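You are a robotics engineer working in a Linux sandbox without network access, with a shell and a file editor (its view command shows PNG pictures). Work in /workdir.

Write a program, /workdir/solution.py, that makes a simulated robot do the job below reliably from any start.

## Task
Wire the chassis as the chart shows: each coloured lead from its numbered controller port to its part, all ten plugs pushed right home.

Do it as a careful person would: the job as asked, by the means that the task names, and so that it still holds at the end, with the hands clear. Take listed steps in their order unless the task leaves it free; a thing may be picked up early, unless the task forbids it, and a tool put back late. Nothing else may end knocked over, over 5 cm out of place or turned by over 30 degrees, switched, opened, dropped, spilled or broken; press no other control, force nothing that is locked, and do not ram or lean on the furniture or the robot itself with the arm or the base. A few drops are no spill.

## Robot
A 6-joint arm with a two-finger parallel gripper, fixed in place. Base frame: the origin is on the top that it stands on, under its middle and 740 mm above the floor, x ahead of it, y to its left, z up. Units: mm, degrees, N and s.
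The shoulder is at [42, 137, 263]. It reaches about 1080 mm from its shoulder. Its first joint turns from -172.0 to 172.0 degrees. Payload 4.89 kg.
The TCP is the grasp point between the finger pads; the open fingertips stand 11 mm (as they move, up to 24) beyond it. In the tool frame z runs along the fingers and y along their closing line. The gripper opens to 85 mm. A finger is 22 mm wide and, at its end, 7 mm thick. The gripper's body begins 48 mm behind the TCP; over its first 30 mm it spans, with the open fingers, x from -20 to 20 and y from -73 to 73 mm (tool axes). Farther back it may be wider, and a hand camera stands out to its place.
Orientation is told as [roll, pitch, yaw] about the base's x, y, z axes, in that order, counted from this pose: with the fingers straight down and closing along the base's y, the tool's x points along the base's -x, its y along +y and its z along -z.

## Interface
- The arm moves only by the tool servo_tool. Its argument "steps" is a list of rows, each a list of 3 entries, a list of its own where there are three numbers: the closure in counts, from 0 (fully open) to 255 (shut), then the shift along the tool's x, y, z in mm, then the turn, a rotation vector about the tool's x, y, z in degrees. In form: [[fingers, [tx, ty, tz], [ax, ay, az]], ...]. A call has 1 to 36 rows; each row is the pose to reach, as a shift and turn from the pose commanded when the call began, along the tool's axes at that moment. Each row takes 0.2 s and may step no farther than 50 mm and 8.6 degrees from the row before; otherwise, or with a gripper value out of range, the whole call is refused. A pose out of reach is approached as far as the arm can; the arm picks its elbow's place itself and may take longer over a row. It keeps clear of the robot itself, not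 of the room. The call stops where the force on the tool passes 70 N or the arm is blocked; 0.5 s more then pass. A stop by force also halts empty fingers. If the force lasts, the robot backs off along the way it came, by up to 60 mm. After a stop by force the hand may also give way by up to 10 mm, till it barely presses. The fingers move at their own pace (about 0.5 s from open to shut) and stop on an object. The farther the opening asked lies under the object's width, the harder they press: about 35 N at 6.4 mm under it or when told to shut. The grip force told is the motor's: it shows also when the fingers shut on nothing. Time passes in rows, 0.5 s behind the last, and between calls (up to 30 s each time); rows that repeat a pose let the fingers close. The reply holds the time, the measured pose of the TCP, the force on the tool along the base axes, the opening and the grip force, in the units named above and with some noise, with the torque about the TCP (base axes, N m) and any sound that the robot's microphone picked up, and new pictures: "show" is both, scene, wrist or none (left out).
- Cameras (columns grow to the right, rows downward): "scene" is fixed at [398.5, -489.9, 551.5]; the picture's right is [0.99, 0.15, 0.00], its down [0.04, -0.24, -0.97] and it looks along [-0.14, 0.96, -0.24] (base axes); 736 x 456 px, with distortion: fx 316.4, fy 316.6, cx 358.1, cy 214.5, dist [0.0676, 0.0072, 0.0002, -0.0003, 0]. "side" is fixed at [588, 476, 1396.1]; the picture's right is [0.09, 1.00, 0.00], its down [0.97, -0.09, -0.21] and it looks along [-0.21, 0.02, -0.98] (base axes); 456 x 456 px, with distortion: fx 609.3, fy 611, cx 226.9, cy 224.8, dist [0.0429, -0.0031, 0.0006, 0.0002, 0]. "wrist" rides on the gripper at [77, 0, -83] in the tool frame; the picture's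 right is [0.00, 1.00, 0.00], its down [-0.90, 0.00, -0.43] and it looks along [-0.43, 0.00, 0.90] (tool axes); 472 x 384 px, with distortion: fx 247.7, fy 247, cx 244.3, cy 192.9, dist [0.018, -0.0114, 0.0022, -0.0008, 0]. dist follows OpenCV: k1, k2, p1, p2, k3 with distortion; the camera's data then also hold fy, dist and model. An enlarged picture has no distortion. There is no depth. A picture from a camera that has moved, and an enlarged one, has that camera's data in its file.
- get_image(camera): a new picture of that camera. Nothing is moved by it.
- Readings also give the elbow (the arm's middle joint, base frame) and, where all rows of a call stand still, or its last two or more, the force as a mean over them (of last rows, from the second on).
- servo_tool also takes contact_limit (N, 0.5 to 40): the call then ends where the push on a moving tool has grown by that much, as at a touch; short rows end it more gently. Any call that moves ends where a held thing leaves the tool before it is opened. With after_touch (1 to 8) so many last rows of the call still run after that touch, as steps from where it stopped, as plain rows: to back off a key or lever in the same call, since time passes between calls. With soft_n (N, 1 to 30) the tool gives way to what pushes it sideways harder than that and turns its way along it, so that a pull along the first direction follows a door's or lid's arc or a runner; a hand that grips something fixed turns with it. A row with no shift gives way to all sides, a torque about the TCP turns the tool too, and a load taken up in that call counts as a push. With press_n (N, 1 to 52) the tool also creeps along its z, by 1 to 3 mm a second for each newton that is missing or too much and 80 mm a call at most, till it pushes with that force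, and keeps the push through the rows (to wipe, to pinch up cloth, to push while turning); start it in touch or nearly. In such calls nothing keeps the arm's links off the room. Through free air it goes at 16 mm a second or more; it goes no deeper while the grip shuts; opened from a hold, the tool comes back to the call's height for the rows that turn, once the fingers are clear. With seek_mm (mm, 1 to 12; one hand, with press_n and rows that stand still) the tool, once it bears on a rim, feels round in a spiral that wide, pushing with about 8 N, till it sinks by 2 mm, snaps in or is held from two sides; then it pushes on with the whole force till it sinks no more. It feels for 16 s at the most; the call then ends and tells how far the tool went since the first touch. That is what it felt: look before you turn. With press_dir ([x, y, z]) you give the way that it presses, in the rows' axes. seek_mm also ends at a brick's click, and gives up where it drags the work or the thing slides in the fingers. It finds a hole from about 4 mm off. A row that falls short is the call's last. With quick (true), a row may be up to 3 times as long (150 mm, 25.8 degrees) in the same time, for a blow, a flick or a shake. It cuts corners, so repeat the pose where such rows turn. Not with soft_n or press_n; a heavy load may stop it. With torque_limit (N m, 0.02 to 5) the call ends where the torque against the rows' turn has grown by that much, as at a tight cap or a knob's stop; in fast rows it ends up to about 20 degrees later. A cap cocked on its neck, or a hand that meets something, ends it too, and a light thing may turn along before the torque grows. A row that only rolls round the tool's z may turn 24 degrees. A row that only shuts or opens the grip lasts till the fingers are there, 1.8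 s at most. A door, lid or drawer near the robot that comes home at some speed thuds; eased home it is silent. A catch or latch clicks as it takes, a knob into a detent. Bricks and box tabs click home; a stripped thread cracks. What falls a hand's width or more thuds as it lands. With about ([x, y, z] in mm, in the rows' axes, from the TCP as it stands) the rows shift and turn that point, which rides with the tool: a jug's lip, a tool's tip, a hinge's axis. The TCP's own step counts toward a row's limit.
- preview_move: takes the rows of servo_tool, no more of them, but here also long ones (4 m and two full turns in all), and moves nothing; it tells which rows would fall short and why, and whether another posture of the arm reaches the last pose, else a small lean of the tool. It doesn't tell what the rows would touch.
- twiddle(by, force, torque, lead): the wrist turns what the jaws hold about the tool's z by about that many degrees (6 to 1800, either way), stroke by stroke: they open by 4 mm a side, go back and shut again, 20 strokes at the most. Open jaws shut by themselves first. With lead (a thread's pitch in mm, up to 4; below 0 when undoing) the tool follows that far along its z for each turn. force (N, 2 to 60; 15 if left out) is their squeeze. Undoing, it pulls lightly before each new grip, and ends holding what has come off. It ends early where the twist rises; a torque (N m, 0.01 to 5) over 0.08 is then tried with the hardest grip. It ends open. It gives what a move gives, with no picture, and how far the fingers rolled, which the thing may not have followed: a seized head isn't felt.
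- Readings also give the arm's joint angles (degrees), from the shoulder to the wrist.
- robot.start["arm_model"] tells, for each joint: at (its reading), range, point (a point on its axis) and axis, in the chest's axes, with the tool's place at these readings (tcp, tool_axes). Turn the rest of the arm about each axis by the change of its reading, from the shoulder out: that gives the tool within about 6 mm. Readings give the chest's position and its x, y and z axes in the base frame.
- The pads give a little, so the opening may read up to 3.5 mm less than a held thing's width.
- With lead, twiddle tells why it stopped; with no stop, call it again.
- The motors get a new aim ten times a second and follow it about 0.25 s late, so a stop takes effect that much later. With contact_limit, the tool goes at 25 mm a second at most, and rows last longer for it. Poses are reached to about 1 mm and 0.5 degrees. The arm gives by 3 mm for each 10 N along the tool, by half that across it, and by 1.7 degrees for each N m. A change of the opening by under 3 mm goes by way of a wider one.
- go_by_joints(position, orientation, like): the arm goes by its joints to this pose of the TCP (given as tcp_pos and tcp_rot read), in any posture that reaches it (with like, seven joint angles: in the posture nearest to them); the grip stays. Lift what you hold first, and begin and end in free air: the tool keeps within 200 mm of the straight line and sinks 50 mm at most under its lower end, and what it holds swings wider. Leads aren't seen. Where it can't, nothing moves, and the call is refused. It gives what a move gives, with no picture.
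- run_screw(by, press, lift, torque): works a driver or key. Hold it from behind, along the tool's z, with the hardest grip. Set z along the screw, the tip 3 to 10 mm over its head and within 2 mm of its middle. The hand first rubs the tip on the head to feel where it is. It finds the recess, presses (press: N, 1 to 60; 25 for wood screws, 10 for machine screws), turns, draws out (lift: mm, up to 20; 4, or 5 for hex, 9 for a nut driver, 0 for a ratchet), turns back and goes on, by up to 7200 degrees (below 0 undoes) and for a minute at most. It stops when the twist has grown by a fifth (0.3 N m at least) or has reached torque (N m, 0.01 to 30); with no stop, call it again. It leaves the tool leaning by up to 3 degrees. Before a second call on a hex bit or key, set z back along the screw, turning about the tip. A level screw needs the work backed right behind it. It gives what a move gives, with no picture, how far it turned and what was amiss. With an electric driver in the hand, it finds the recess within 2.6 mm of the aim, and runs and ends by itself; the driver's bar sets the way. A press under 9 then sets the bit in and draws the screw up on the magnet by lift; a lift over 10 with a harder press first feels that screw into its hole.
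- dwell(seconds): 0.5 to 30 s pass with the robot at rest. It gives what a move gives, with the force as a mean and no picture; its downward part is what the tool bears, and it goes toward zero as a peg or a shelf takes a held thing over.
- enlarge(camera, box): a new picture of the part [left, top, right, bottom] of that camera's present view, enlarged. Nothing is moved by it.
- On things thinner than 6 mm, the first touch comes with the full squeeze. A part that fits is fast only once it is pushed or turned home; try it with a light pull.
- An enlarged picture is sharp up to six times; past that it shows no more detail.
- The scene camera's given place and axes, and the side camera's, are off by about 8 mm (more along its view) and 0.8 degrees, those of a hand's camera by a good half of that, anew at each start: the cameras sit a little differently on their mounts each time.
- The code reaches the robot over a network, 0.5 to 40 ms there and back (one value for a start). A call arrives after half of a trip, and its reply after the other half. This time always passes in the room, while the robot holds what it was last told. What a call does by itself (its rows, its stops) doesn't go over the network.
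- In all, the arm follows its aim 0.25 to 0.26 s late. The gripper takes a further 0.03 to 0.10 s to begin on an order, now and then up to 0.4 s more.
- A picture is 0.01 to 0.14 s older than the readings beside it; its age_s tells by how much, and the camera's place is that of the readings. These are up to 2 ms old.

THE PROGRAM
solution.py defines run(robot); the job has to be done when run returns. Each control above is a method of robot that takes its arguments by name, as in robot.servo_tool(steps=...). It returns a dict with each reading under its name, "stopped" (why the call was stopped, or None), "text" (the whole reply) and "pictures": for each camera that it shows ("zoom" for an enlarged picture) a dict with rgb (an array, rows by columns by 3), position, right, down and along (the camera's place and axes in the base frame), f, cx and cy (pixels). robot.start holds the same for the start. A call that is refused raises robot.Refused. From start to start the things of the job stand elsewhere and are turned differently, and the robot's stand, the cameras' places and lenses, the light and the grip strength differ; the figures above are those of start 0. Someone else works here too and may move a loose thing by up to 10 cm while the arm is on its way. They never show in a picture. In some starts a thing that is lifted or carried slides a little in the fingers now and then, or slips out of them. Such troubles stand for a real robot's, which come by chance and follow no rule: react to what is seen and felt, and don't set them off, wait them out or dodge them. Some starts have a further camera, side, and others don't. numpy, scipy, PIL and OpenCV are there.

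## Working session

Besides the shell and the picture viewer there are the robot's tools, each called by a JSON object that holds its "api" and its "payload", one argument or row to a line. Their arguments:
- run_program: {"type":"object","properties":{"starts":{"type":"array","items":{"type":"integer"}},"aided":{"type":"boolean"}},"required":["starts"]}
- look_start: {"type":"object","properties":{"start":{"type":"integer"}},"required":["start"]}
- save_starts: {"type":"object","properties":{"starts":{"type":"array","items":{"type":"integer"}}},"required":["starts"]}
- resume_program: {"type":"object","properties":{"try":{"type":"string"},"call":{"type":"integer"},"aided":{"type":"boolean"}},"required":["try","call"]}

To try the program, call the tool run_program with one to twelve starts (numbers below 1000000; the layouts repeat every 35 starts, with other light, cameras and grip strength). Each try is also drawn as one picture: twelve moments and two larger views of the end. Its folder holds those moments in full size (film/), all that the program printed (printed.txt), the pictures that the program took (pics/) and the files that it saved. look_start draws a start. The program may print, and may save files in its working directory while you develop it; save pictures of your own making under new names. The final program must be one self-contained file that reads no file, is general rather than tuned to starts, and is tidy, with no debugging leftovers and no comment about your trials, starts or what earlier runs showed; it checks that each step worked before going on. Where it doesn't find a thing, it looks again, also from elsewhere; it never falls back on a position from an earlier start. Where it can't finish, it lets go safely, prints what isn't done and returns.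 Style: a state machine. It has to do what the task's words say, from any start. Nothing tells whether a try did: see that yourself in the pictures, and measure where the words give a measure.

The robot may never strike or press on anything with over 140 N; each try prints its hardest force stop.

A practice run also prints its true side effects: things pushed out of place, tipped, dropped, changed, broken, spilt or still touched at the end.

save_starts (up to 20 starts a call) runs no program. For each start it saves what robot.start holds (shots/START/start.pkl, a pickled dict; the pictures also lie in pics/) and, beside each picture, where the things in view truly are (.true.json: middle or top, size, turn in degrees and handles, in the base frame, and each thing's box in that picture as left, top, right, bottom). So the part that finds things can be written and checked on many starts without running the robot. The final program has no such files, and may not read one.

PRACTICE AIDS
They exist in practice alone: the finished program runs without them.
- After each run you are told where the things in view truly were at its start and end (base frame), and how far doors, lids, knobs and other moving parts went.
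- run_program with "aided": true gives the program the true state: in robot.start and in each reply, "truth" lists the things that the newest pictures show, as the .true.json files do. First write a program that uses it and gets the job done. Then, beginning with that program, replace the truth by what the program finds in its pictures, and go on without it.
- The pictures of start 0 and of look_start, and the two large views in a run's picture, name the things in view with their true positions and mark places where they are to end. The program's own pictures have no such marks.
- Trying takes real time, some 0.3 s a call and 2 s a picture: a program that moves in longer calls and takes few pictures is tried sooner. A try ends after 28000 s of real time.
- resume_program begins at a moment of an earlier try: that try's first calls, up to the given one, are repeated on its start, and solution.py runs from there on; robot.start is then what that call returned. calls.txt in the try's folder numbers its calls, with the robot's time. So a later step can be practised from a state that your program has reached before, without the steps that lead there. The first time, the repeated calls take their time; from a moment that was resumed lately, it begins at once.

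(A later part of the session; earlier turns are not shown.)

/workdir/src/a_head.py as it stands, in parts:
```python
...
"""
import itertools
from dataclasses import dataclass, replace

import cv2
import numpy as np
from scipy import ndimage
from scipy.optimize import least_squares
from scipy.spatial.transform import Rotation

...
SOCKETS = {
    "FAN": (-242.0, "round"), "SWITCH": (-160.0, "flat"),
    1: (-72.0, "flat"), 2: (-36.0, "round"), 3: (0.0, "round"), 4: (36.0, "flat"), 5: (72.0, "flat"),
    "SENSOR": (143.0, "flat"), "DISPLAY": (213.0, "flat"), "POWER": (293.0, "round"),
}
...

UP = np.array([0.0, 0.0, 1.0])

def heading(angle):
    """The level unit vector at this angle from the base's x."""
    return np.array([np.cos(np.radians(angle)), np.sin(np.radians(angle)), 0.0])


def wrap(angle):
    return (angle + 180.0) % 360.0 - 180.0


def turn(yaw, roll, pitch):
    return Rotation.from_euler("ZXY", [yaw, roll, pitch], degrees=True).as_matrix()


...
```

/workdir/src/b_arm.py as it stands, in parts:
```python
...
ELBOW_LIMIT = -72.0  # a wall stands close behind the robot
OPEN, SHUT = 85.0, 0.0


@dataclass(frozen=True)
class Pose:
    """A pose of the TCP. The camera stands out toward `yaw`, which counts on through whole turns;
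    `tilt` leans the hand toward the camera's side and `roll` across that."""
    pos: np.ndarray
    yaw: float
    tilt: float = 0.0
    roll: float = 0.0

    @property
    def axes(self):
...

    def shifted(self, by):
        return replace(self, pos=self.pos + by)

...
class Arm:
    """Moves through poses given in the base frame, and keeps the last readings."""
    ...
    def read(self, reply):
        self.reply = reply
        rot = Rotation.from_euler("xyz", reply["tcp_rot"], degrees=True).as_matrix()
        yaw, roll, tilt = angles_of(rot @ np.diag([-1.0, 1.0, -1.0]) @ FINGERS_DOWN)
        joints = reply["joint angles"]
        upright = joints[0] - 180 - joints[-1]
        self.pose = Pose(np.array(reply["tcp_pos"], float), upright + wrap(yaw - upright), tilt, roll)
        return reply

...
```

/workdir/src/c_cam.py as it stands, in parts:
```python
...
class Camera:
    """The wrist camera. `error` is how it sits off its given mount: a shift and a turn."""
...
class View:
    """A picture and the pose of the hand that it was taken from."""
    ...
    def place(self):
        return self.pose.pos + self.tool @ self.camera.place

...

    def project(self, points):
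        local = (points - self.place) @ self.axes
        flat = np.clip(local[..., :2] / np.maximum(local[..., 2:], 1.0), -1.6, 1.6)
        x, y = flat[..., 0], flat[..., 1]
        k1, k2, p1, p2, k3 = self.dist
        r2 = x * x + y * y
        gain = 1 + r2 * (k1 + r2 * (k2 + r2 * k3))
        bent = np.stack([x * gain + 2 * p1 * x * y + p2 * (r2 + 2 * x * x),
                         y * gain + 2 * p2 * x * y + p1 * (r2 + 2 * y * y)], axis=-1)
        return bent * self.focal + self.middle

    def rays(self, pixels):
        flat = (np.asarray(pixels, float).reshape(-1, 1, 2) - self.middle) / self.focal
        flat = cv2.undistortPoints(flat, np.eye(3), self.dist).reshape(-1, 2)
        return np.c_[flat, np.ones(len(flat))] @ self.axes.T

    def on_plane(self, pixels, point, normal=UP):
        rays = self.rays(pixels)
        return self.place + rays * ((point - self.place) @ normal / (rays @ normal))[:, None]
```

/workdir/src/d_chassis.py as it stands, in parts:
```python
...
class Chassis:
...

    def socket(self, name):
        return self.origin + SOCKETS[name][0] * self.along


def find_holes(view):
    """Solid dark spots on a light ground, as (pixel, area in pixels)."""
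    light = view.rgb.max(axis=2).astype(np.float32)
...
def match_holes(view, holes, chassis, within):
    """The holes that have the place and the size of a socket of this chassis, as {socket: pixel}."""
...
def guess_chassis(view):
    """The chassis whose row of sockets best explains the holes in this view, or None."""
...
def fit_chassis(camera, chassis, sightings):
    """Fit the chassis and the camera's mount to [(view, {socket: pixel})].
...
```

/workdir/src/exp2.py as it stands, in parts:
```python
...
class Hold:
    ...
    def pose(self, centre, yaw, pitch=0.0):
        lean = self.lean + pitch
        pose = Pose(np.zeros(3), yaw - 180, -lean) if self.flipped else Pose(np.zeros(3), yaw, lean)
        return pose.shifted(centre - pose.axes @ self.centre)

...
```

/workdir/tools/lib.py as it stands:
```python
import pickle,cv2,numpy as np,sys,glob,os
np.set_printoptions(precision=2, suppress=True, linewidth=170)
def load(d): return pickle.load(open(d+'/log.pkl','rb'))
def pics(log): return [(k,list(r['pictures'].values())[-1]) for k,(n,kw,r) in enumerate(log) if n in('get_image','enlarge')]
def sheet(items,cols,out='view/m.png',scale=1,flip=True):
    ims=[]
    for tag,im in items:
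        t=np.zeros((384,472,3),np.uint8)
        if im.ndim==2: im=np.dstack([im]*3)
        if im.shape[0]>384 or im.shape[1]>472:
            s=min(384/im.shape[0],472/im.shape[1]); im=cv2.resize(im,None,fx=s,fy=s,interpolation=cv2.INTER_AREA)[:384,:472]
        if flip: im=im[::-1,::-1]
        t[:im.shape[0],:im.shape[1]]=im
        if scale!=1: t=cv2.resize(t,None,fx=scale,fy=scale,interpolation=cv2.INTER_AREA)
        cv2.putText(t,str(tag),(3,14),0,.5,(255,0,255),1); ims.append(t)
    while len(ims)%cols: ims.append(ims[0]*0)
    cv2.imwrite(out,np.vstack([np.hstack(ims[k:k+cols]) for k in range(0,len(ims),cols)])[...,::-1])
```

View /workdir/view/m.png

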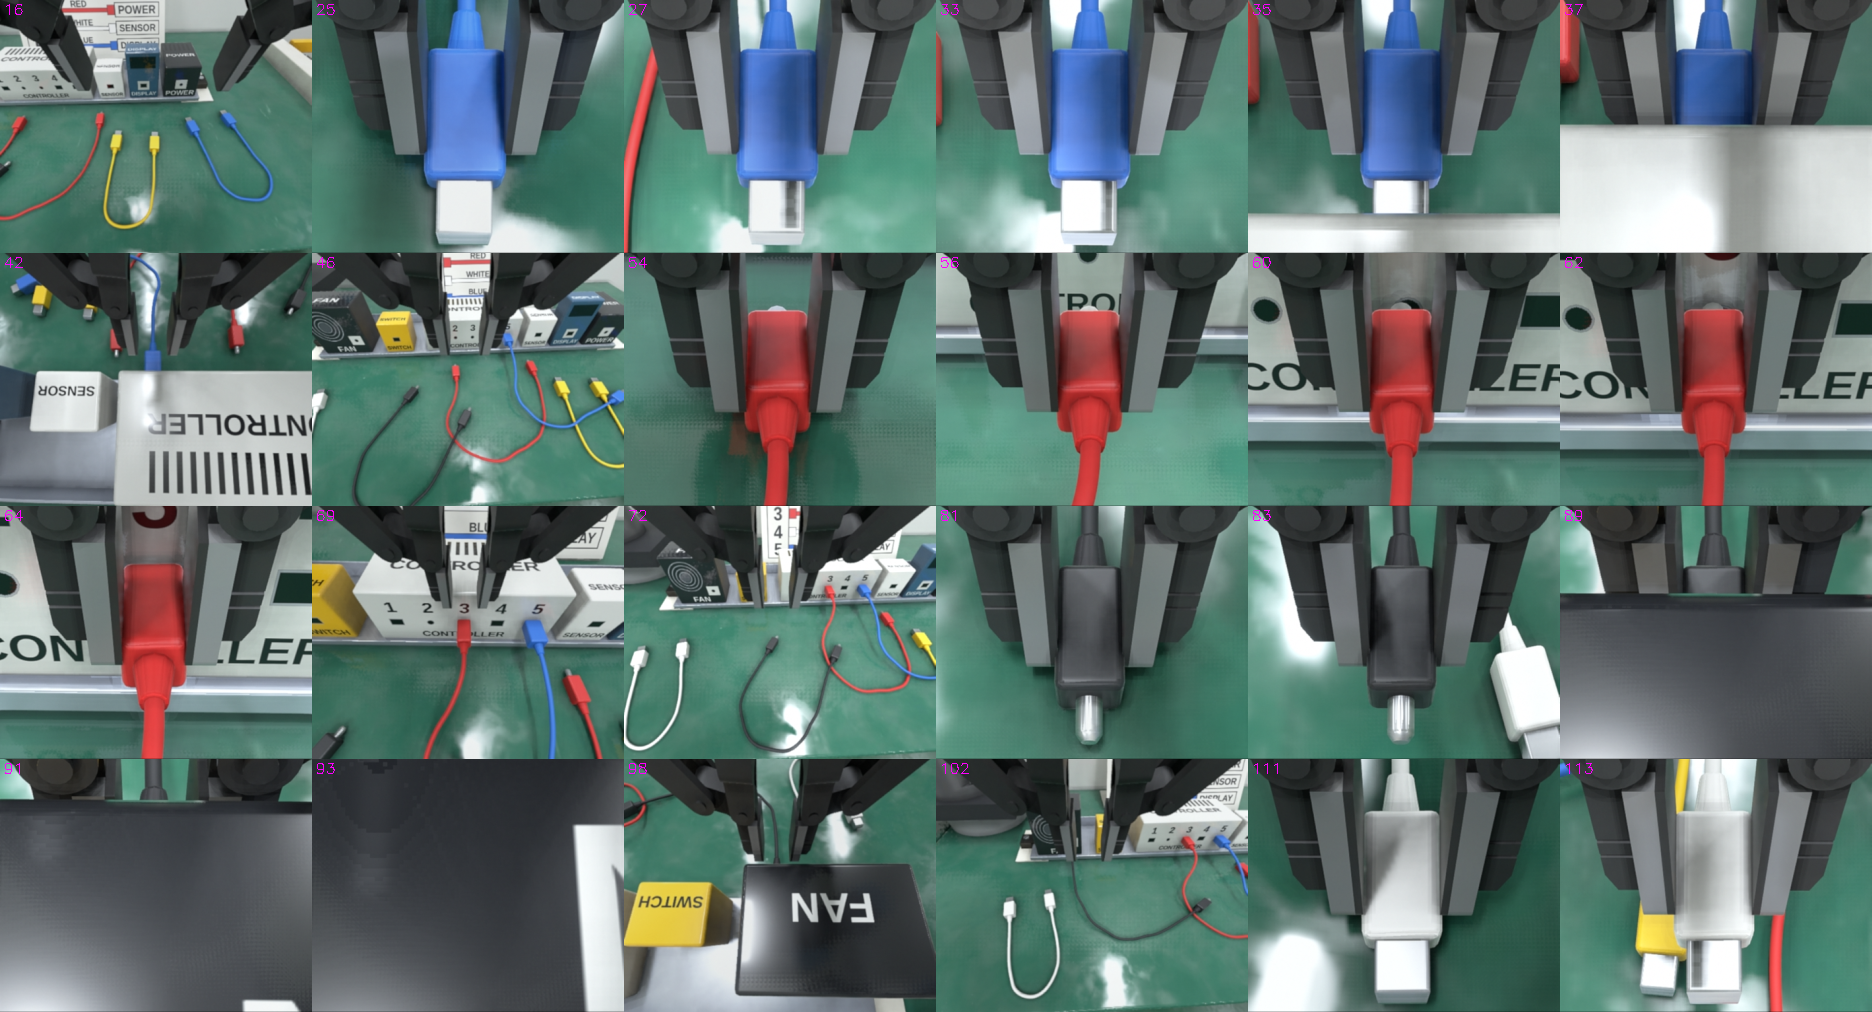

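View /workdir/runs/011_start13/film.png

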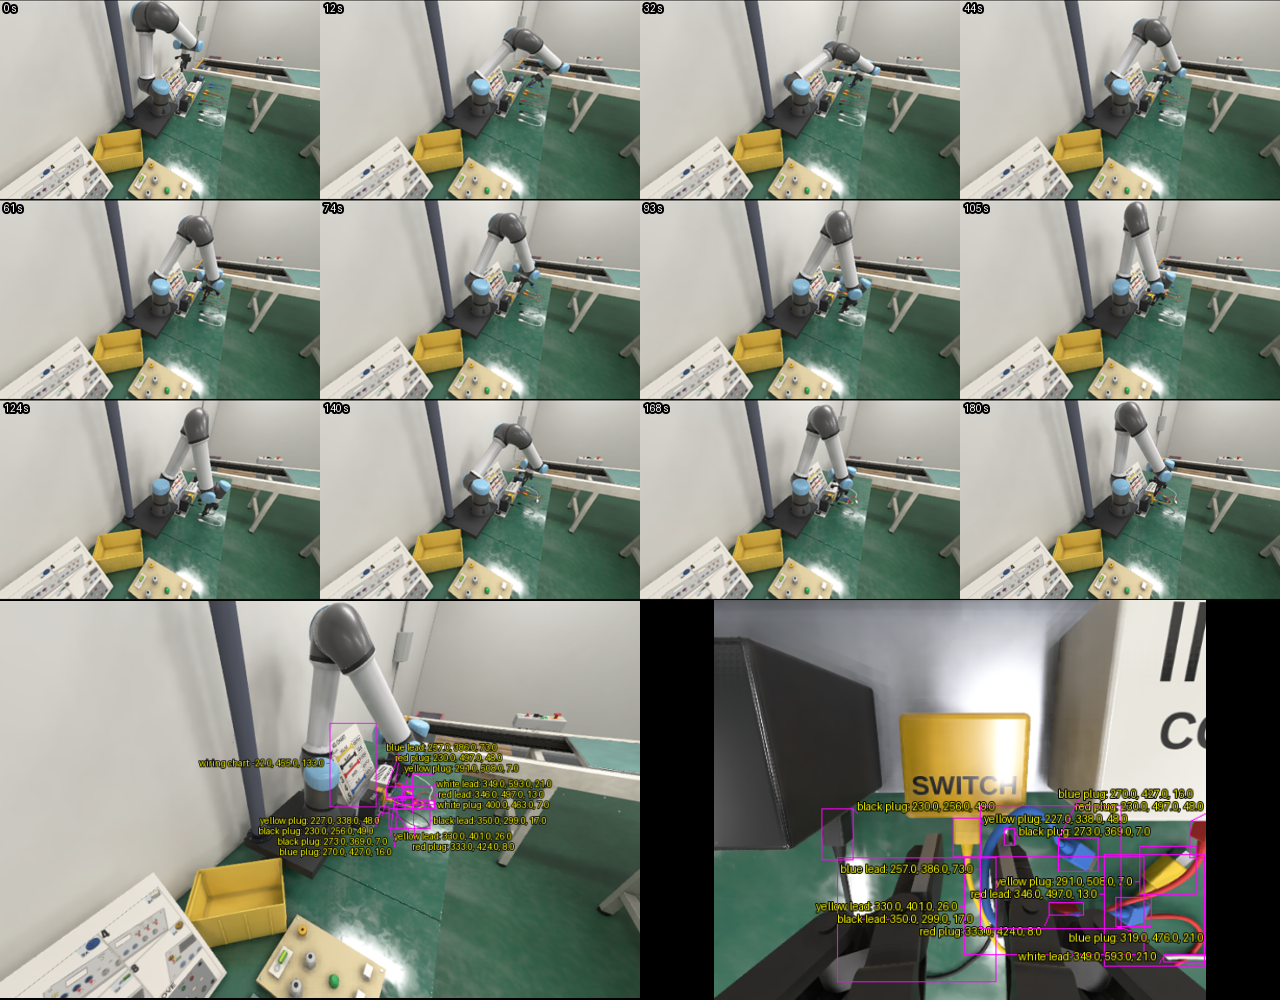

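```bash
cd /workdir; cat > tools/replay.py <<'E'
import sys; sys.path.insert(0,'/workdir/tools')
from lib import *
import os
SRC='/workdir/src/'
for f in sorted(os.listdir(SRC)):
    if f[1]=='_' and f[0]<'x': exec(compile(open(SRC+f).read(),SRC+f,'exec'))
class Fake:
    pass
def replay(d):
    """-> camera, chassis, [(k, view, truth)]"""
    log=load(d); rb=Fake(); rb.start=log[0][2]; arm=Arm(rb); cam=Camera(rb,arm); V=[]
    for k,(n,kw,r) in enumerate(log):
        if n in('get_image','enlarge'):
            V.append((k,View(cam,arm.pose,list(r['pictures'].values())[-1]),r.get('truth')))
        elif 'joint angles' in r: arm.read(r)
    ch=guess_chassis(V[0][1]); H=[]
    for k,v,t in V[:6]:
        H.append((v,find_holes(v)))
        if len(H)>1:
            for w in (14,4):
                S=[(v,match_holes(v,h,ch,w)) for v,h in H]; ch,e=fit_chassis(cam,ch,S)
    return cam,ch,V,log
def true_plugs(truth):
    out=[]
    for t in truth or []:
        if t['name'].endswith('plug'):
            c=t['name'].split()[0]; phi=wrap(t['yaw']-90)
            out.append((c,np.array(t['centre'])+(0 if c in('red','black') else 1.5)*heading(phi),phi,t['tilt']))
    return out
E
cat > /tmp/a.py <<'E'
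exec(open('/workdir/tools/replay.py').read())
import collections
for d in [f'runs/009_start{s}' for s in (1,4,6,8,15,17,28)]+['runs/011_start22','runs/011_start13','runs/011_start0']:
    cam,ch,V,log=replay(d); S=collections.defaultdict(list); B=[]
    for k,v,t in V[6:9]:
        if v.focal[0]>300: continue
        im=v.rgb.astype(int); g=im[(im[...,1]>im[...,0]+15)&(im[...,1]>im[...,2])]; B.append(np.median(g,0))
        for c,p,phi,tilt in true_plugs(t):
            u,w=v.project(p+[0,0,7]).round().astype(int)
            if 0<=u<472 and 0<=w<235: S[c].append(im[w,u])
    print(d[5:],'bench',np.median(B,0).astype(int),{c:np.median(x,0).astype(int).tolist() for c,x in sorted(S.items())})
E
python /tmp/a.py; cat > /tmp/b.py <<'E'
import sys; sys.path.insert(0,'tools')
from lib import *
items=[]
for s in (4,6,8,15,17,28):
    P=pics(load(f'runs/009_start{s}')); items+=[(f'{s}:{k}',p['rgb']) for k,p in P[6:9]]
sheet(items,6,scale=.66)
E
python /tmp/b.py
```

```text
009_start1 bench [ 73 116  95] {'black': [71, 69, 68], 'blue': [89, 137, 224], 'red': [238, 73, 69], 'white': [255, 255, 249], 'yellow': [254, 220, 59]}
009_start4 bench [ 93 149 128] {'black': [81, 82, 84], 'blue': [86, 154, 254], 'red': [255, 92, 89], 'white': [254, 254, 254], 'yellow': [254, 254, 80]}
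009_start6 bench [ 71 118 103] {'black': [58, 59, 62], 'blue': [84, 135, 234], 'red': [232, 75, 75], 'white': [235, 236, 237], 'yellow': [245, 221, 65]}
009_start8 bench [ 75 119  96] {'black': [60, 60, 57], 'blue': [84, 137, 227], 'red': [237, 75, 70], 'white': [234, 230, 220], 'yellow': [254, 223, 54]}
009_start15 bench [ 66 108  91] {'black': [74, 74, 75], 'blue': [76, 127, 221], 'red': [228, 75, 72], 'white': [243, 243, 238], 'yellow': [242, 214, 61]}
009_start17 bench [ 66 108  89] {'black': [56, 56, 53], 'blue': [71, 121, 207], 'red': [218, 68, 63], 'white': [244, 245, 238], 'yellow': [233, 201, 46]}
009_start28 bench [ 65 116 102] {'black': [54, 57, 59], 'blue': [67, 127, 232], 'red': [228, 76, 78], 'white': [248, 253, 255], 'yellow': [243, 222, 69]}
011_start22 bench [ 95 155 138] {'black': [80, 83, 89], 'blue': [97, 168, 255], 'red': [254, 96, 97], 'yellow': [255, 254, 87]}
011_start13 bench [ 82 124 102] {'blue': [83, 134, 224], 'red': [254, 77, 71], 'yellow': [255, 234, 61]}
011_start0 bench [ 72 120 104] {'blue': [73, 130, 225], 'red': [228, 78, 77], 'yellow': [234, 221, 81]}
```

View /workdir/view/m.png

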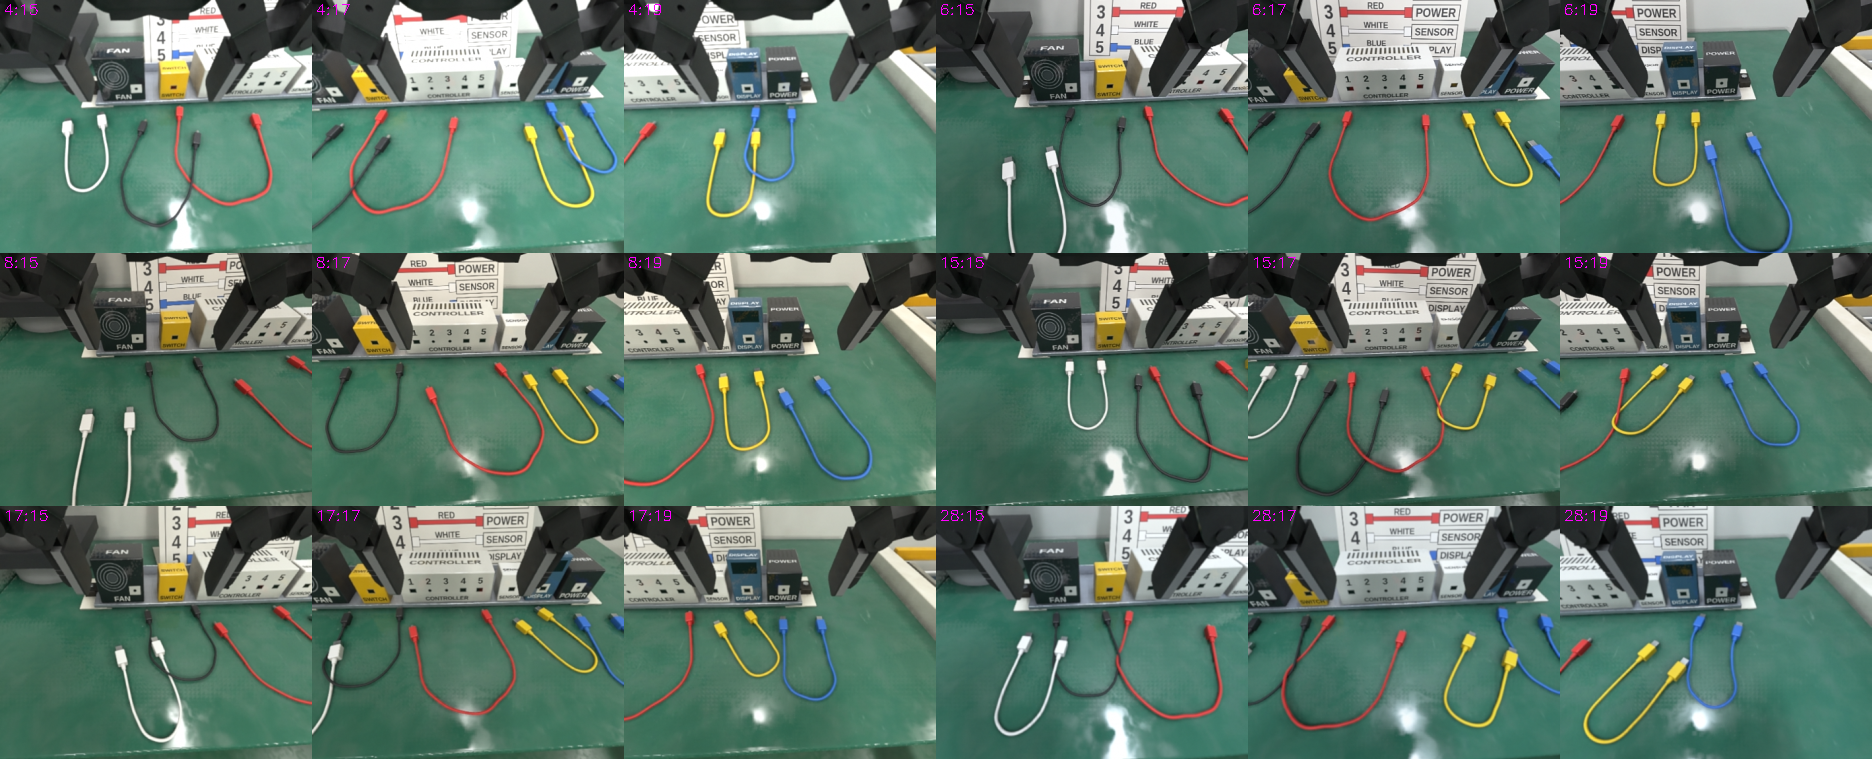

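```bash
cd /workdir; python - <<'E'
s=open('src/a_head.py').read()
s=s.replace("import itertools\nfrom dataclasses import dataclass, replace\n","import itertools\nfrom collections import Counter\nfrom dataclasses import dataclass, replace\nfrom functools import lru_cache\n")
s=s.replace("from scipy.optimize import least_squares\n","from scipy.optimize import least_squares, minimize\n")
s=s.replace('''UP = np.array''','''# The chassis' bulk as ranges (before its front, along it, above the bench): the parts and the tray.
CHASSIS_BULK = (((-120, 1), (-295, 338), (0, 114)), ((-120, 12), (-335, 375), (0, 20)))

# Each lead's kind of plug and its cable's length.
LEADS = {"yellow": ("flat", 230.0), "white": ("flat", 230.0), "blue": ("flat", 260.0),
         "black": ("round", 330.0), "red": ("round", 370.0)}
PLUG_LENGTH, PLUG_HEIGHT, RELIEF_LENGTH, CABLE_RADIUS = 28.0, 14.0, 10.0, 1.9
PLUG_WIDTH = {"round": 14.0, "flat": 17.0}
TIP_LENGTH = {"round": 10.0, "flat": 13.0}

UP = np.array''')
s=s.replace('''def turn(yaw, roll, pitch):''','''def ramp(value, zero, one):
    return np.clip((value - zero) / (one - zero), 0, 1)


def corners(ranges):
    return np.array(list(itertools.product(*ranges)), float)


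def turn(yaw, roll, pitch):''')
open('src/a_head.py','w').write(s)
s=open('src/d_chassis.py').read()
s=s.replace('''    def socket(self, name):
        return self.origin + SOCKETS[name][0] * self.along
''','''    def socket(self, name):
        return self.origin + SOCKETS[name][0] * self.along

    def bulk(self):
        return [np.array([self.point(*corner) for corner in corners(box)]) for box in CHASSIS_BULK]
''')
open('src/d_chassis.py','w').write(s.rstrip()+'\n\n\n')
s=open('src/b_arm.py').read()
s=s.replace('''OPEN, SHUT = 85.0, 0.0
''','''OPEN, SHUT = 85.0, 0.0
FINGER_REACH, FINGER_HALF_WIDTH, PAD_THICKNESS, FINGER_THICKNESS = 24.0, 11.0, 7.0, 14.0


def finger_boxes(opening):
    """The pads, their backings and the knuckles, as ranges along the tool's axes."""
    end = FINGER_REACH - 13 * (opening / OPEN) ** 2
    half, gap = FINGER_HALF_WIDTH, opening / 2
    one = [((-half, half), (gap, gap + PAD_THICKNESS), (end - 38, end)),
           ((-half, half), (gap, gap + FINGER_THICKNESS), (end - 38, end - 8)),
           ((-19, 19), (gap, gap + 26), (-48, end - 38))]
    return one + [(x, (-y[1], -y[0]), z) for x, y, z in one]
''')
s=s.replace('''    def shifted(self, by):''','''    def place(self, points):
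        """Where points given in the tool's frame lie."""
        return self.pos + points @ self.axes.T

    def shifted(self, by):''')
open('src/b_arm.py','w').write(s.rstrip()+'\n\n\n')
E
cat > src/e_plugs.py <<'E'
# ------------------------------------------------------------------ seeing plugs

def ring(x, radius):
    return [(x, radius * np.cos(angle), radius * np.sin(angle)) for angle in np.arange(8) * np.pi / 4]


@lru_cache(maxsize=None)
def plug_shape(kind):
    """The corners of a plug's convex pieces: tip, body, strain relief and the cable's beginning."""
    half = np.array([PLUG_LENGTH, PLUG_WIDTH[kind], PLUG_HEIGHT]) / 2
    body = np.vstack([corners(zip(-half + bevel, half - bevel)) for bevel in 1.1 * (1 - np.eye(3))])
    front, end, back = -half[0], -half[0] - TIP_LENGTH[kind], half[0] + RELIEF_LENGTH
    if kind == "flat":
        tip = corners([(end, front), (-6, 6), (-3.5, 3.5)])
    else:
        tip = np.array(ring(front, 2.75) + ring(end + 0.5, 2.5))
    return (tip, body, np.array(ring(half[0], 4.25) + ring(back, 2.8)),
            np.array(ring(back, CABLE_RADIUS) + ring(back + 8, CABLE_RADIUS)))


@dataclass(frozen=True)
class Plug:
    """`centre` is the middle of its body. Its cable leaves toward `yaw`; `pitch` raises its tip."""
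    colour: str
    centre: np.ndarray
    yaw: float
    pitch: float = 0.0
    roll: float = 0.0

    @property
    def kind(self):
        return LEADS[self.colour][0]

    @property
    def axes(self):
        return Rotation.from_euler("ZYX", [self.yaw, self.pitch, self.roll], degrees=True).as_matrix()

    @property
    def on_side(self):
        return self.kind == "flat" and abs(wrap(2 * self.roll)) > 90

    def pieces(self):
        axes = self.axes
        return [self.centre + piece @ axes.T for piece in plug_shape(self.kind)]

    def changed(self, by):
        """Shifted along its own heading, across it and up, then turned in yaw, pitch and roll."""
        shift = by[0] * heading(self.yaw) + by[1] * heading(self.yaw + 90) + by[2] * UP
        return Plug(self.colour, self.centre + shift, self.yaw + by[3], self.pitch + by[4], self.roll + by[5])


def seated(chassis, socket, colour):
    """A plug that is right home in this socket."""
    return Plug(colour, chassis.socket(socket) + PLUG_LENGTH / 2 * chassis.out, chassis.yaw)


def colour_shares(rgb):
    """For each lead's colour and for bare metal: how far each pixel has it, from 0 to 1."""
    red, green, blue = np.moveaxis(cv2.GaussianBlur(rgb.astype(np.float32), (0, 0), 0.6), 2, 0)

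    def excess(a, b):
        return (a - b) / (a + b + 12)

    bench = (excess(green, red) > 0.12) & (green > blue)
    level = np.percentile(green[bench], 60) if bench.mean() > 0.03 else 110.0
    shares = {"red": ramp(excess(red, green), 0.16, 0.30),
              "yellow": (ramp(excess(np.minimum(red, green), blue), 0.18, 0.36)
                         * ramp(excess(red, green), -0.09, -0.03)),
              "blue": ramp(excess(blue, green), 0.05, 0.14) * ramp(excess(blue, red), 0.15, 0.25)}
    shares["red"] *= 1 - shares["yellow"]
    plain = np.clip(1 - 2 * sum(shares.values()), 0, 1)
    grey = plain * ramp(excess(green, red), 0.17, 0.09)
    shares["black"] = np.maximum(grey * ramp(green / level, 0.95, 0.75), plain * ramp(green / level, 0.4, 0.25))
    shares["white"] = plain * ramp(np.minimum(red, blue) / level, 1.0, 1.35)
    shares["metal"] = np.maximum(grey * ramp(green / level, 0.7, 0.9), shares["white"])
    return shares


def paint(image, pixels, value):
    """Fill the convex outline of these pixels."""
    outline = cv2.convexHull(np.round((pixels + 0.0) * 16).astype(np.int32))
    cv2.fillConvexPoly(image, outline, value, cv2.LINE_8, 4)


class Sight:
    """A view sorted into the leads' colours. The fingers and what is `hidden` (convex
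    bodies, given by their corners) count neither for nor against a plug."""

    def __init__(self, view, opening, hidden):
        self.view = view
        self.shares = colour_shares(view.rgb)
        covered = np.zeros(view.rgb.shape[:2], np.uint8)
        for body in [view.pose.place(corners(box)) for box in finger_boxes(opening)] + list(hidden):
            points = np.vstack([body + share * (body[:, None] - body) for share in (0.25, 0.5)]).reshape(-1, 3)
            points = np.vstack([body, points])
            paint(covered, view.project(points), 1)
        self.known = cv2.dilate(covered, np.ones((5, 5))) == 0
        self.others = np.clip(sum(self.shares[colour] for colour in LEADS), 0, 1)

    def scale(self, point):
        """Pixels to the millimetre at a point."""
        return self.view.focal[0] / self.view.depth(point)

    def outline(self, plug, margin=0):
        """The picture's window round a plug, and in it 1 for its tip and 2 for its coloured pieces."""
        pieces = plug.pieces()
        pixels = self.view.project(np.vstack(pieces))
        low = np.maximum(np.floor(pixels.min(axis=0)).astype(int) - margin, 0)
        high = np.minimum(np.ceil(pixels.max(axis=0)).astype(int) + margin + 1, self.known.shape[::-1])
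        if np.any(high <= low):
            return np.s_[:1, :1], np.zeros((1, 1), np.uint8)
        marks = np.zeros((high - low)[::-1], np.uint8)
        for index, part in enumerate(np.split(pixels - low, np.cumsum([len(piece) for piece in pieces[:-1]]))):
            paint(marks, part, min(index + 1, 2))
        return np.s_[low[1]:high[1], low[0]:high[0]], marks

    def support(self, plug):
        """The area in square millimetres that speaks for this plug, less what speaks against it."""
        window, marks = self.outline(plug)
        known = self.known[window]
        body, tip = known & (marks == 2), known & (marks == 1)
        own, others = self.shares[plug.colour][window][body], self.others[window][body]
        total = np.sum(1.4 * own + 0.6 * others - 1) + 0.5 * np.sum(2 * self.shares["metal"][window][tip] - 1)
        return total / self.scale(plug.centre) ** 2

    def likeness(self, plug):
        """Near 1 where the plug's outline is filled with its colour and its surroundings are not."""
        margin = int(np.ceil(5 * self.scale(plug.centre)))
        window, marks = self.outline(plug, margin)
        known, own = self.known[window], self.shares[plug.colour][window]
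        apart = cv2.distanceTransform((marks == 0).astype(np.uint8), cv2.DIST_L2, 3)
        inside, around = known & (marks == 2), known & (apart > 0.3 * margin) & (apart <= margin)
        if inside.sum() < 250 * self.scale(plug.centre) ** 2 or not around.any():
            return None
        return own[inside].mean() - own[around].mean()

    def thick_spots(self, colour, height):
        """Where something of this colour is as thick as a plug, as points at this height."""
        solid = ((self.shares[colour] > 0.5) & self.known).astype(np.uint8)
        depth = cv2.GaussianBlur(cv2.distanceTransform(solid, cv2.DIST_L2, 5), (0, 0), self.view.focal[0] / 150)
        rows, columns = np.nonzero((depth > 1.5) & (depth >= ndimage.maximum_filter(depth, 5)))
        spots = []
        for index in np.argsort(-depth[rows, columns])[:80]:
            pixel = (columns[index], rows[index])
            if self.view.rays(pixel)[0, 2] > -0.3:
                continue
            point = self.view.on_plane(pixel, height * UP)[0]
            thickness = 2 * depth[pixel[::-1]] / self.scale(point)
            if 7 < thickness < 30 and all(np.linalg.norm(point - other) > 14 for other in spots):
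                spots.append(point)
        return spots


def fit_plug(sights, plug, steps, doubt=lambda plug: 0.0):
    """Improve a plug's pose in the directions that have a step. Returns its score and the plug."""
    steps = np.array(steps, float)
    free = np.eye(6)[steps > 0] * steps

    def cost(values):
        trial = plug.changed(values @ free)
        return doubt(trial) - np.mean([sight.support(trial) for sight in sights])

    simplex = np.vstack([np.zeros(len(free)), np.eye(len(free))])
    best = minimize(cost, simplex[0], method="Nelder-Mead",
                    options={"initial_simplex": simplex, "xatol": 0.08, "fatol": 1.5, "maxfev": 60 * len(free)})
    return -best.fun, plug.changed(best.x @ free)


def lying_plug(sights, colour, spot):
    """The level plug that best fits a thick spot, with its score."""
    trials = sorted((Plug(colour, spot, yaw) for yaw in range(-180, 180, 15)),
                    key=lambda plug: -sum(sight.support(plug) for sight in sights))
    starts = (trials[0], replace(trials[0], yaw=wrap(trials[0].yaw + 180)))
    return max((fit_plug(sights, plug, (4, 2, 0, 8, 0, 0)) for plug in starts), key=lambda fit: fit[0])


def find_plugs(sight, chassis, colour):
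    """The loose plugs of a colour that one sight shows, as (likeness, plug)."""
    found = []
    for spot in sight.thick_spots(colour, chassis.bench + PLUG_HEIGHT / 2):
        out, along, _ = chassis.local(spot)
        if 12 < out < 310 and -520 < along < 540:
            plug = lying_plug([sight], colour, spot)[1]
            likeness = sight.likeness(plug)
            if likeness is not None and likeness > 0.5:
                found.append((likeness, plug))
    return found


def measure_plug(sights, chassis, rough):
    """The whole pose of the plug that lies near a rough one, from several sights; None if it isn't there."""
    def doubt(plug):
        clearance = plug.pieces()[1][:, 2].min() - chassis.bench
        return 40 * max(-clearance - 0.3, 0) + 1.5 * abs(clearance) + 0.3 * abs(plug.pitch) + 0.03 * abs(wrap(4 * plug.roll))

    starts = []
    for height in chassis.bench + np.array([7.0, 12.0, 20.0, 32.0]):
        for sight in sights:
            starts += [spot for spot in sight.thick_spots(rough.colour, height)
                       if np.linalg.norm((spot - rough.centre)[:2]) < 22 + height - chassis.bench]
    if not starts:
        return None

    def filled(spot):
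        return max(sum(sight.support(Plug(rough.colour, spot, yaw)) for sight in sights) for yaw in range(0, 180, 45))

    plug = lying_plug(sights, rough.colour, max(starts, key=filled))[1]
    fits = [fit_plug(sights, replace(plug, centre=plug.centre + lift * UP, roll=roll), (2, 1, 2, 3, 6, 12), doubt)
            for roll, lift in ((0, 0), (-35, 2), (35, 2), (90, 1.5))]
    plug = max(fits, key=lambda fit: fit[0])[1]
    plug = fit_plug(sights, plug, (1, 0.6, 1, 2, 3, 8), doubt)[1]
    likeness = [value for value in (sight.likeness(plug) for sight in sights) if value is not None]
    return plug if len(likeness) >= 2 and np.mean(likeness) > 0.55 and min(likeness) > 0.3 else None


E
python - <<'E'
s=open('/workdir/src/e_plugs.py').read()
s=s.replace('''            points = np.vstack([body + share * (body[:, None] - body) for share in (0.25, 0.5)]).reshape(-1, 3)
            points = np.vstack([body, points])
            paint(covered, view.project(points), 1)
''','''            points = (body + np.linspace(0, 1, 21)[:, None, None, None] * (body[:, None] - body)).reshape(-1, 3)
            points = points[view.sees(points)]
            if len(points):
                paint(covered, view.project(points), 1)
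''').replace("(pixels + 0.0) * 16","pixels * 16")
open('/workdir/src/e_plugs.py','w').write(s)
s=open('/workdir/src/c_cam.py').read()
s=s.replace('''    def project(self, points):''','''    def sees(self, points):
        """Which points lie within the lens' field, or a little beyond it."""
        local = (points - self.place) @ self.axes
        return np.abs(local[..., :2]).max(axis=-1) < 1.5 * local[..., 2]

    def project(self, points):''')
open('/workdir/src/c_cam.py','w').write(s)
E
cat > /tmp/a.py <<'E'
exec(open('/workdir/tools/replay.py').read())
import time
PAL={'yellow':(255,230,0),'red':(255,0,0),'blue':(0,80,255),'black':(200,0,200),'white':(255,255,255)}
items=[]
for s in (1,4,6,8,15,17,28):
    cam,ch,V,log=replay(f'runs/009_start{s}'); T=true_plugs(sum([t for k,v,t in V[6:9]],[]))
    t0=time.time(); line=''; seen=set()
    for k,v,t in V[6:9]:
        S=Sight(v,85,ch.bulk()); im=np.zeros_like(v.rgb)
        for c in LEADS:
            im=np.maximum(im,(S.shares[c][...,None]*PAL[c]).astype(np.uint8))
            for l,p in find_plugs(S,ch,c):
                q=min([x for x in T if x[0]==c],key=lambda x:np.linalg.norm(x[1]-p.centre)); e=np.linalg.norm(q[1]-p.centre); seen.add((c,tuple(q[1])))
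                if e>3 or abs(wrap(p.yaw-q[2]))>8 or l<.7: line+=f' [{c} l={l:.2f} e={e:.0f} y={wrap(p.yaw-q[2]):.0f}]'
        im[~S.known]//=3; im[~S.known]+=40
        if s in(1,4,15,17): items.append((f'{s}:{k}',im))
    print(s,len(seen),round(time.time()-t0,1),line)
sheet(items,6,scale=.66)
E
python /tmp/a.py
```

```text
1 10 3.8  [white l=0.55 e=120 y=14] [white l=0.54 e=299 y=-156] [white l=0.79 e=323 y=-61] [white l=0.55 e=298 y=-138] [white l=0.63 e=498 y=31] [white l=0.63 e=498 y=37]
4 10 3.4  [white l=0.52 e=252 y=154] [black l=0.70 e=2 y=2] [yellow l=0.55 e=2 y=-1] [white l=0.65 e=392 y=-158] [white l=0.59 e=587 y=-105]
6 10 2.3  [white l=0.59 e=128 y=13] [black l=0.82 e=8 y=6] [white l=0.67 e=346 y=-7] [white l=0.53 e=318 y=-151]
8 10 3.0  [white l=0.57 e=100 y=13] [white l=0.56 e=104 y=11] [black l=0.82 e=3 y=-4] [blue l=0.79 e=3 y=-28] [black l=0.80 e=4 y=3] [white l=0.87 e=735 y=110] [white l=0.59 e=494 y=71]
15 10 2.5  [white l=0.56 e=192 y=26] [white l=0.64 e=223 y=-72] [white l=0.66 e=273 y=78] [white l=0.76 e=3 y=2] [white l=0.75 e=5 y=3] [white l=0.55 e=459 y=-93]
17 10 2.4  [white l=0.71 e=148 y=-107] [black l=0.88 e=7 y=-2] [black l=0.84 e=6 y=-3] [white l=0.51 e=255 y=2] [white l=0.51 e=254 y=-18] [black l=0.82 e=4 y=5] [black l=0.82 e=7 y=4] [white l=0.61 e=454 y=26]
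28 10 2.5  [black l=0.79 e=11 y=-5] [black l=0.73 e=8 y=6] [white l=0.53 e=313 y=-133] [white l=0.83 e=338 y=-37] [black l=0.76 e=7 y=6] [white l=0.71 e=517 y=-101]
```

View /workdir/view/m.png

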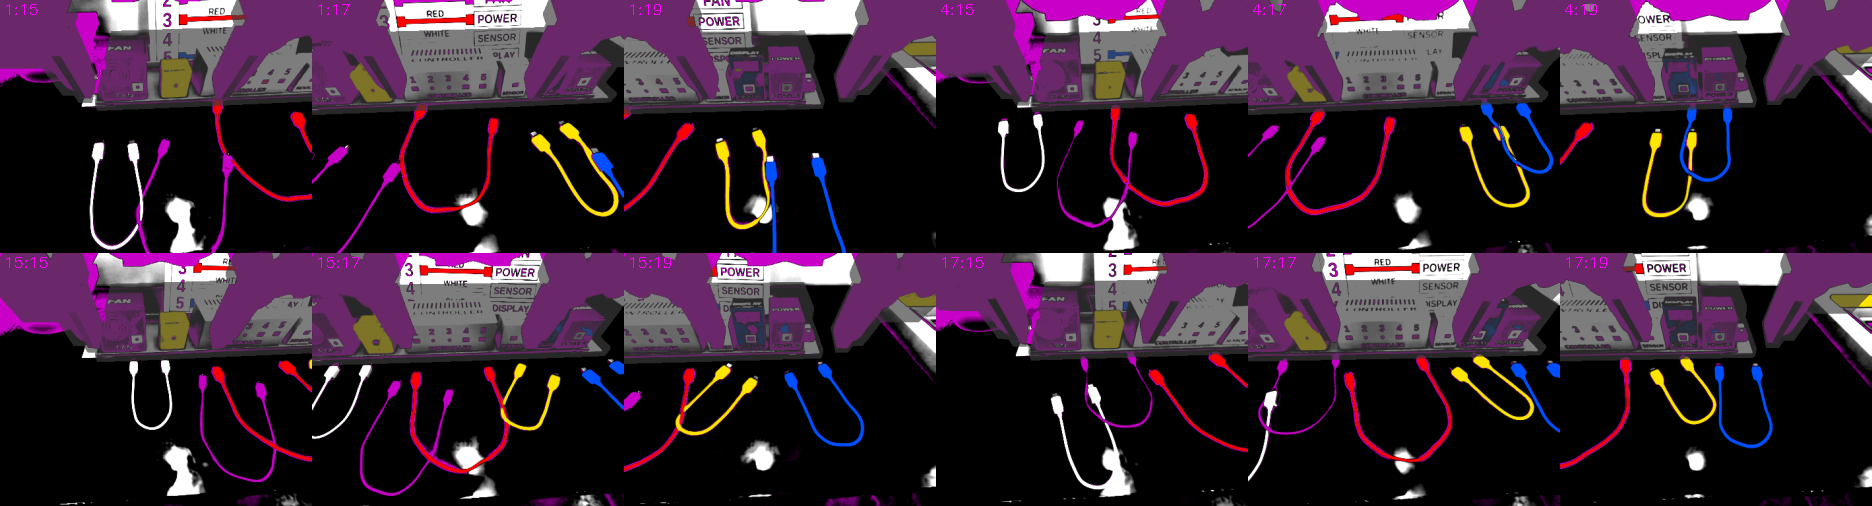

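```bash
cd /workdir; cat > /tmp/a.py <<'E'
exec(open('/workdir/tools/replay.py').read())
import time
for s in (1,4,6,8,15,17,28):
    cam,ch,V,log=replay(f'runs/009_start{s}'); T=true_plugs(sum([t for k,v,t in V[6:9]],[]))
    I=V[11:]
    for a,b in zip(I[::2],I[1::2]):
        if np.linalg.norm(a[1].place-b[1].place)>120: continue
        mid=(a[1].place+b[1].place)/2-[25,0,220]
        q=min(T,key=lambda x:np.linalg.norm(x[1]-mid))
        t0=time.time(); SS=[Sight(v[1],85,ch.bulk()) for v in (a,b)]
        p=measure_plug(SS,ch,Plug(q[0],q[1]+[6,-4,0],0))
        if p is None: print(s,q[0],'none'); continue
        print(s,q[0][:3],q[1].round().astype(int),q[3],'e',(p.centre-q[1]).round(1),round(wrap(p.yaw-q[2]),1),'p,r',round(p.pitch),round(p.roll),[round(float(x.likeness(p) or 0),2) for x in SS],round(time.time()-t0,1))
E
python /tmp/a.py
```

```text
1 blu [383 751   7] 90 e [ 0.2  0.1 -0.2] -0.4 p,r 0 0 [0.92, 0.91] 1.6
1 yel [339 665   7] 90 e [ 0.1  0.4 -0.2] -0.3 p,r 0 0 [0.94, 0.95] 1.2
1 red [241 433   7] 90 e [-0.1  0.1 -0.1] -0.2 p,r 1 0 [0.93, 0.92] 1.0
1 bla [345 300   7] 90 e [-0.4  0.1  0.7] 0.3 p,r 2 -5 [0.92, 0.63] 0.8
1 whi [346 183   7] 90 e [1.3 0.6 3.7] -0.2 p,r 3 -8 [0.94, 0.39] 0.9
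4 yel [322 727   7] 90 e [ 1.  -0.2 -0.5] -0.2 p,r 0 0 [0.92, 0.79] 0.9
4 yel [319 657   7] 90 e [ 1.5  0.1 -0.5] -0.3 p,r 0 0 [0.93, 0.92] 1.0
4 bla [328 371   7] 89 e [ 0.5 -1.   0.1] 0.5 p,r 0 -7 [0.91, 0.69] 0.9
4 bla [292 267   7] 90 e [-0.1 -0.8  0.2] 0.5 p,r 0 -8 [0.91, 0.47] 1.0
6 blu [359 759   7] 90 e [0.6 0.9 0. ] -0.3 p,r 0 0 [0.95, 0.94] 1.1
6 yel [276 663   7] 90 e [0.7 0.5 0. ] 0.6 p,r 0 0 [0.93, 0.93] 1.0
6 red [259 418   7] 90 e [0.2 0.  0. ] -0.3 p,r 0 1 [0.91, 0.91] 1.0
6 bla [253 251   7] 90 e [-1.1  0.1  0.5] 0.8 p,r 1 -3 [0.89, 0.56] 0.9
6 whi [377 152   7] 90 e [1.1 2.3 6.2] -0.2 p,r 5 -8 [0.94, 0.34] 1.4
8 blu [347 780   7] 90 e [0.3 0.3 0. ] 0.2 p,r 0 1 [0.94, 0.95] 1.0
8 yel [303 661   7] 90 e [ 0.1 -0.7 -0. ] -0.4 p,r 0 0 [0.95, 0.95] 0.9
8 red [328 460   7] 90 e [-0.  -0.5 -0. ] -0.1 p,r 0 89 [0.93, 0.92] 0.9
8 bla [268 278   7] 90 e [ 0.5 -0.2  2.3] -0.5 p,r 7 -6 [0.92, 0.49] 0.9
8 whi [388 169   7] 90 e [1.6 1.4 6.6] -0.5 p,r 3 -8 [0.94, 0.52] 0.8
15 blu [302 793   7] 90 e [ 0.1 -0.2  0. ] -0.2 p,r 0 2 [0.94, 0.96] 0.9
15 yel [275 650   7] 90 e [-0.1 -0.4  0.1] -0.2 p,r 0 0 [0.93, 0.93] 0.9
15 bla [339 493   7] 90 e [-0.2 -0.5 -0. ] 0.0 p,r 0 89 [0.72, 0.54] 1.0
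15 bla [312 386   7] 90 e [-0.3 -0.2  0.2] -0.1 p,r 0 -2 [0.83, 0.48] 1.1
15 whi [262 246   7] 90 e [0.9 0.1 0.2] 0.5 p,r -1 -2 [0.9, 0.69] 1.1
17 blu [284 787   7] 90 e [ 0.8 -0.3  0.3] 0.1 p,r 0 2 [0.94, 0.95] 0.9
17 yel [291 658   7] 90 e [ 0.4 -0.5  0.1] 0.3 p,r 0 0 [0.94, 0.95] 0.8
17 red [301 431   7] 90 e [0.  0.1 0. ] 0.1 p,r 0 0 [0.93, 0.93] 0.8
17 whi [342 298   7] 90 e [0.4 0.3 0.6] -0.2 p,r -1 -2 [0.91, 0.58] 0.8
17 whi [360 230   7] 90 e [0.9 1.6 4.6] -0.2 p,r 1 -7 [0.93, 0.52] 1.0
28 blu [261 741   7] 90 e [0.4 0.1 0.2] 0.4 p,r 0 0 [0.95, 0.95] 1.1
28 yel [329 647   7] 90 e [-0.2 -0.1  0.2] 0.5 p,r 0 0 [0.92, 0.92] 1.1
28 red [261 376   7] 90 e [-0.3  0.3  0.2] 0.3 p,r 0 90 [0.92, 0.88] 1.0
28 whi [332 237   7] 89 e [1.1 0.9 4.4] 2.7 p,r -9 -8 [0.9, 0.45] 1.0
28 whi [317 169   7] 90 e [0.5 0.2 0.3] 0.7 p,r 0 -1 [0.93, 0.94] 0.9
```

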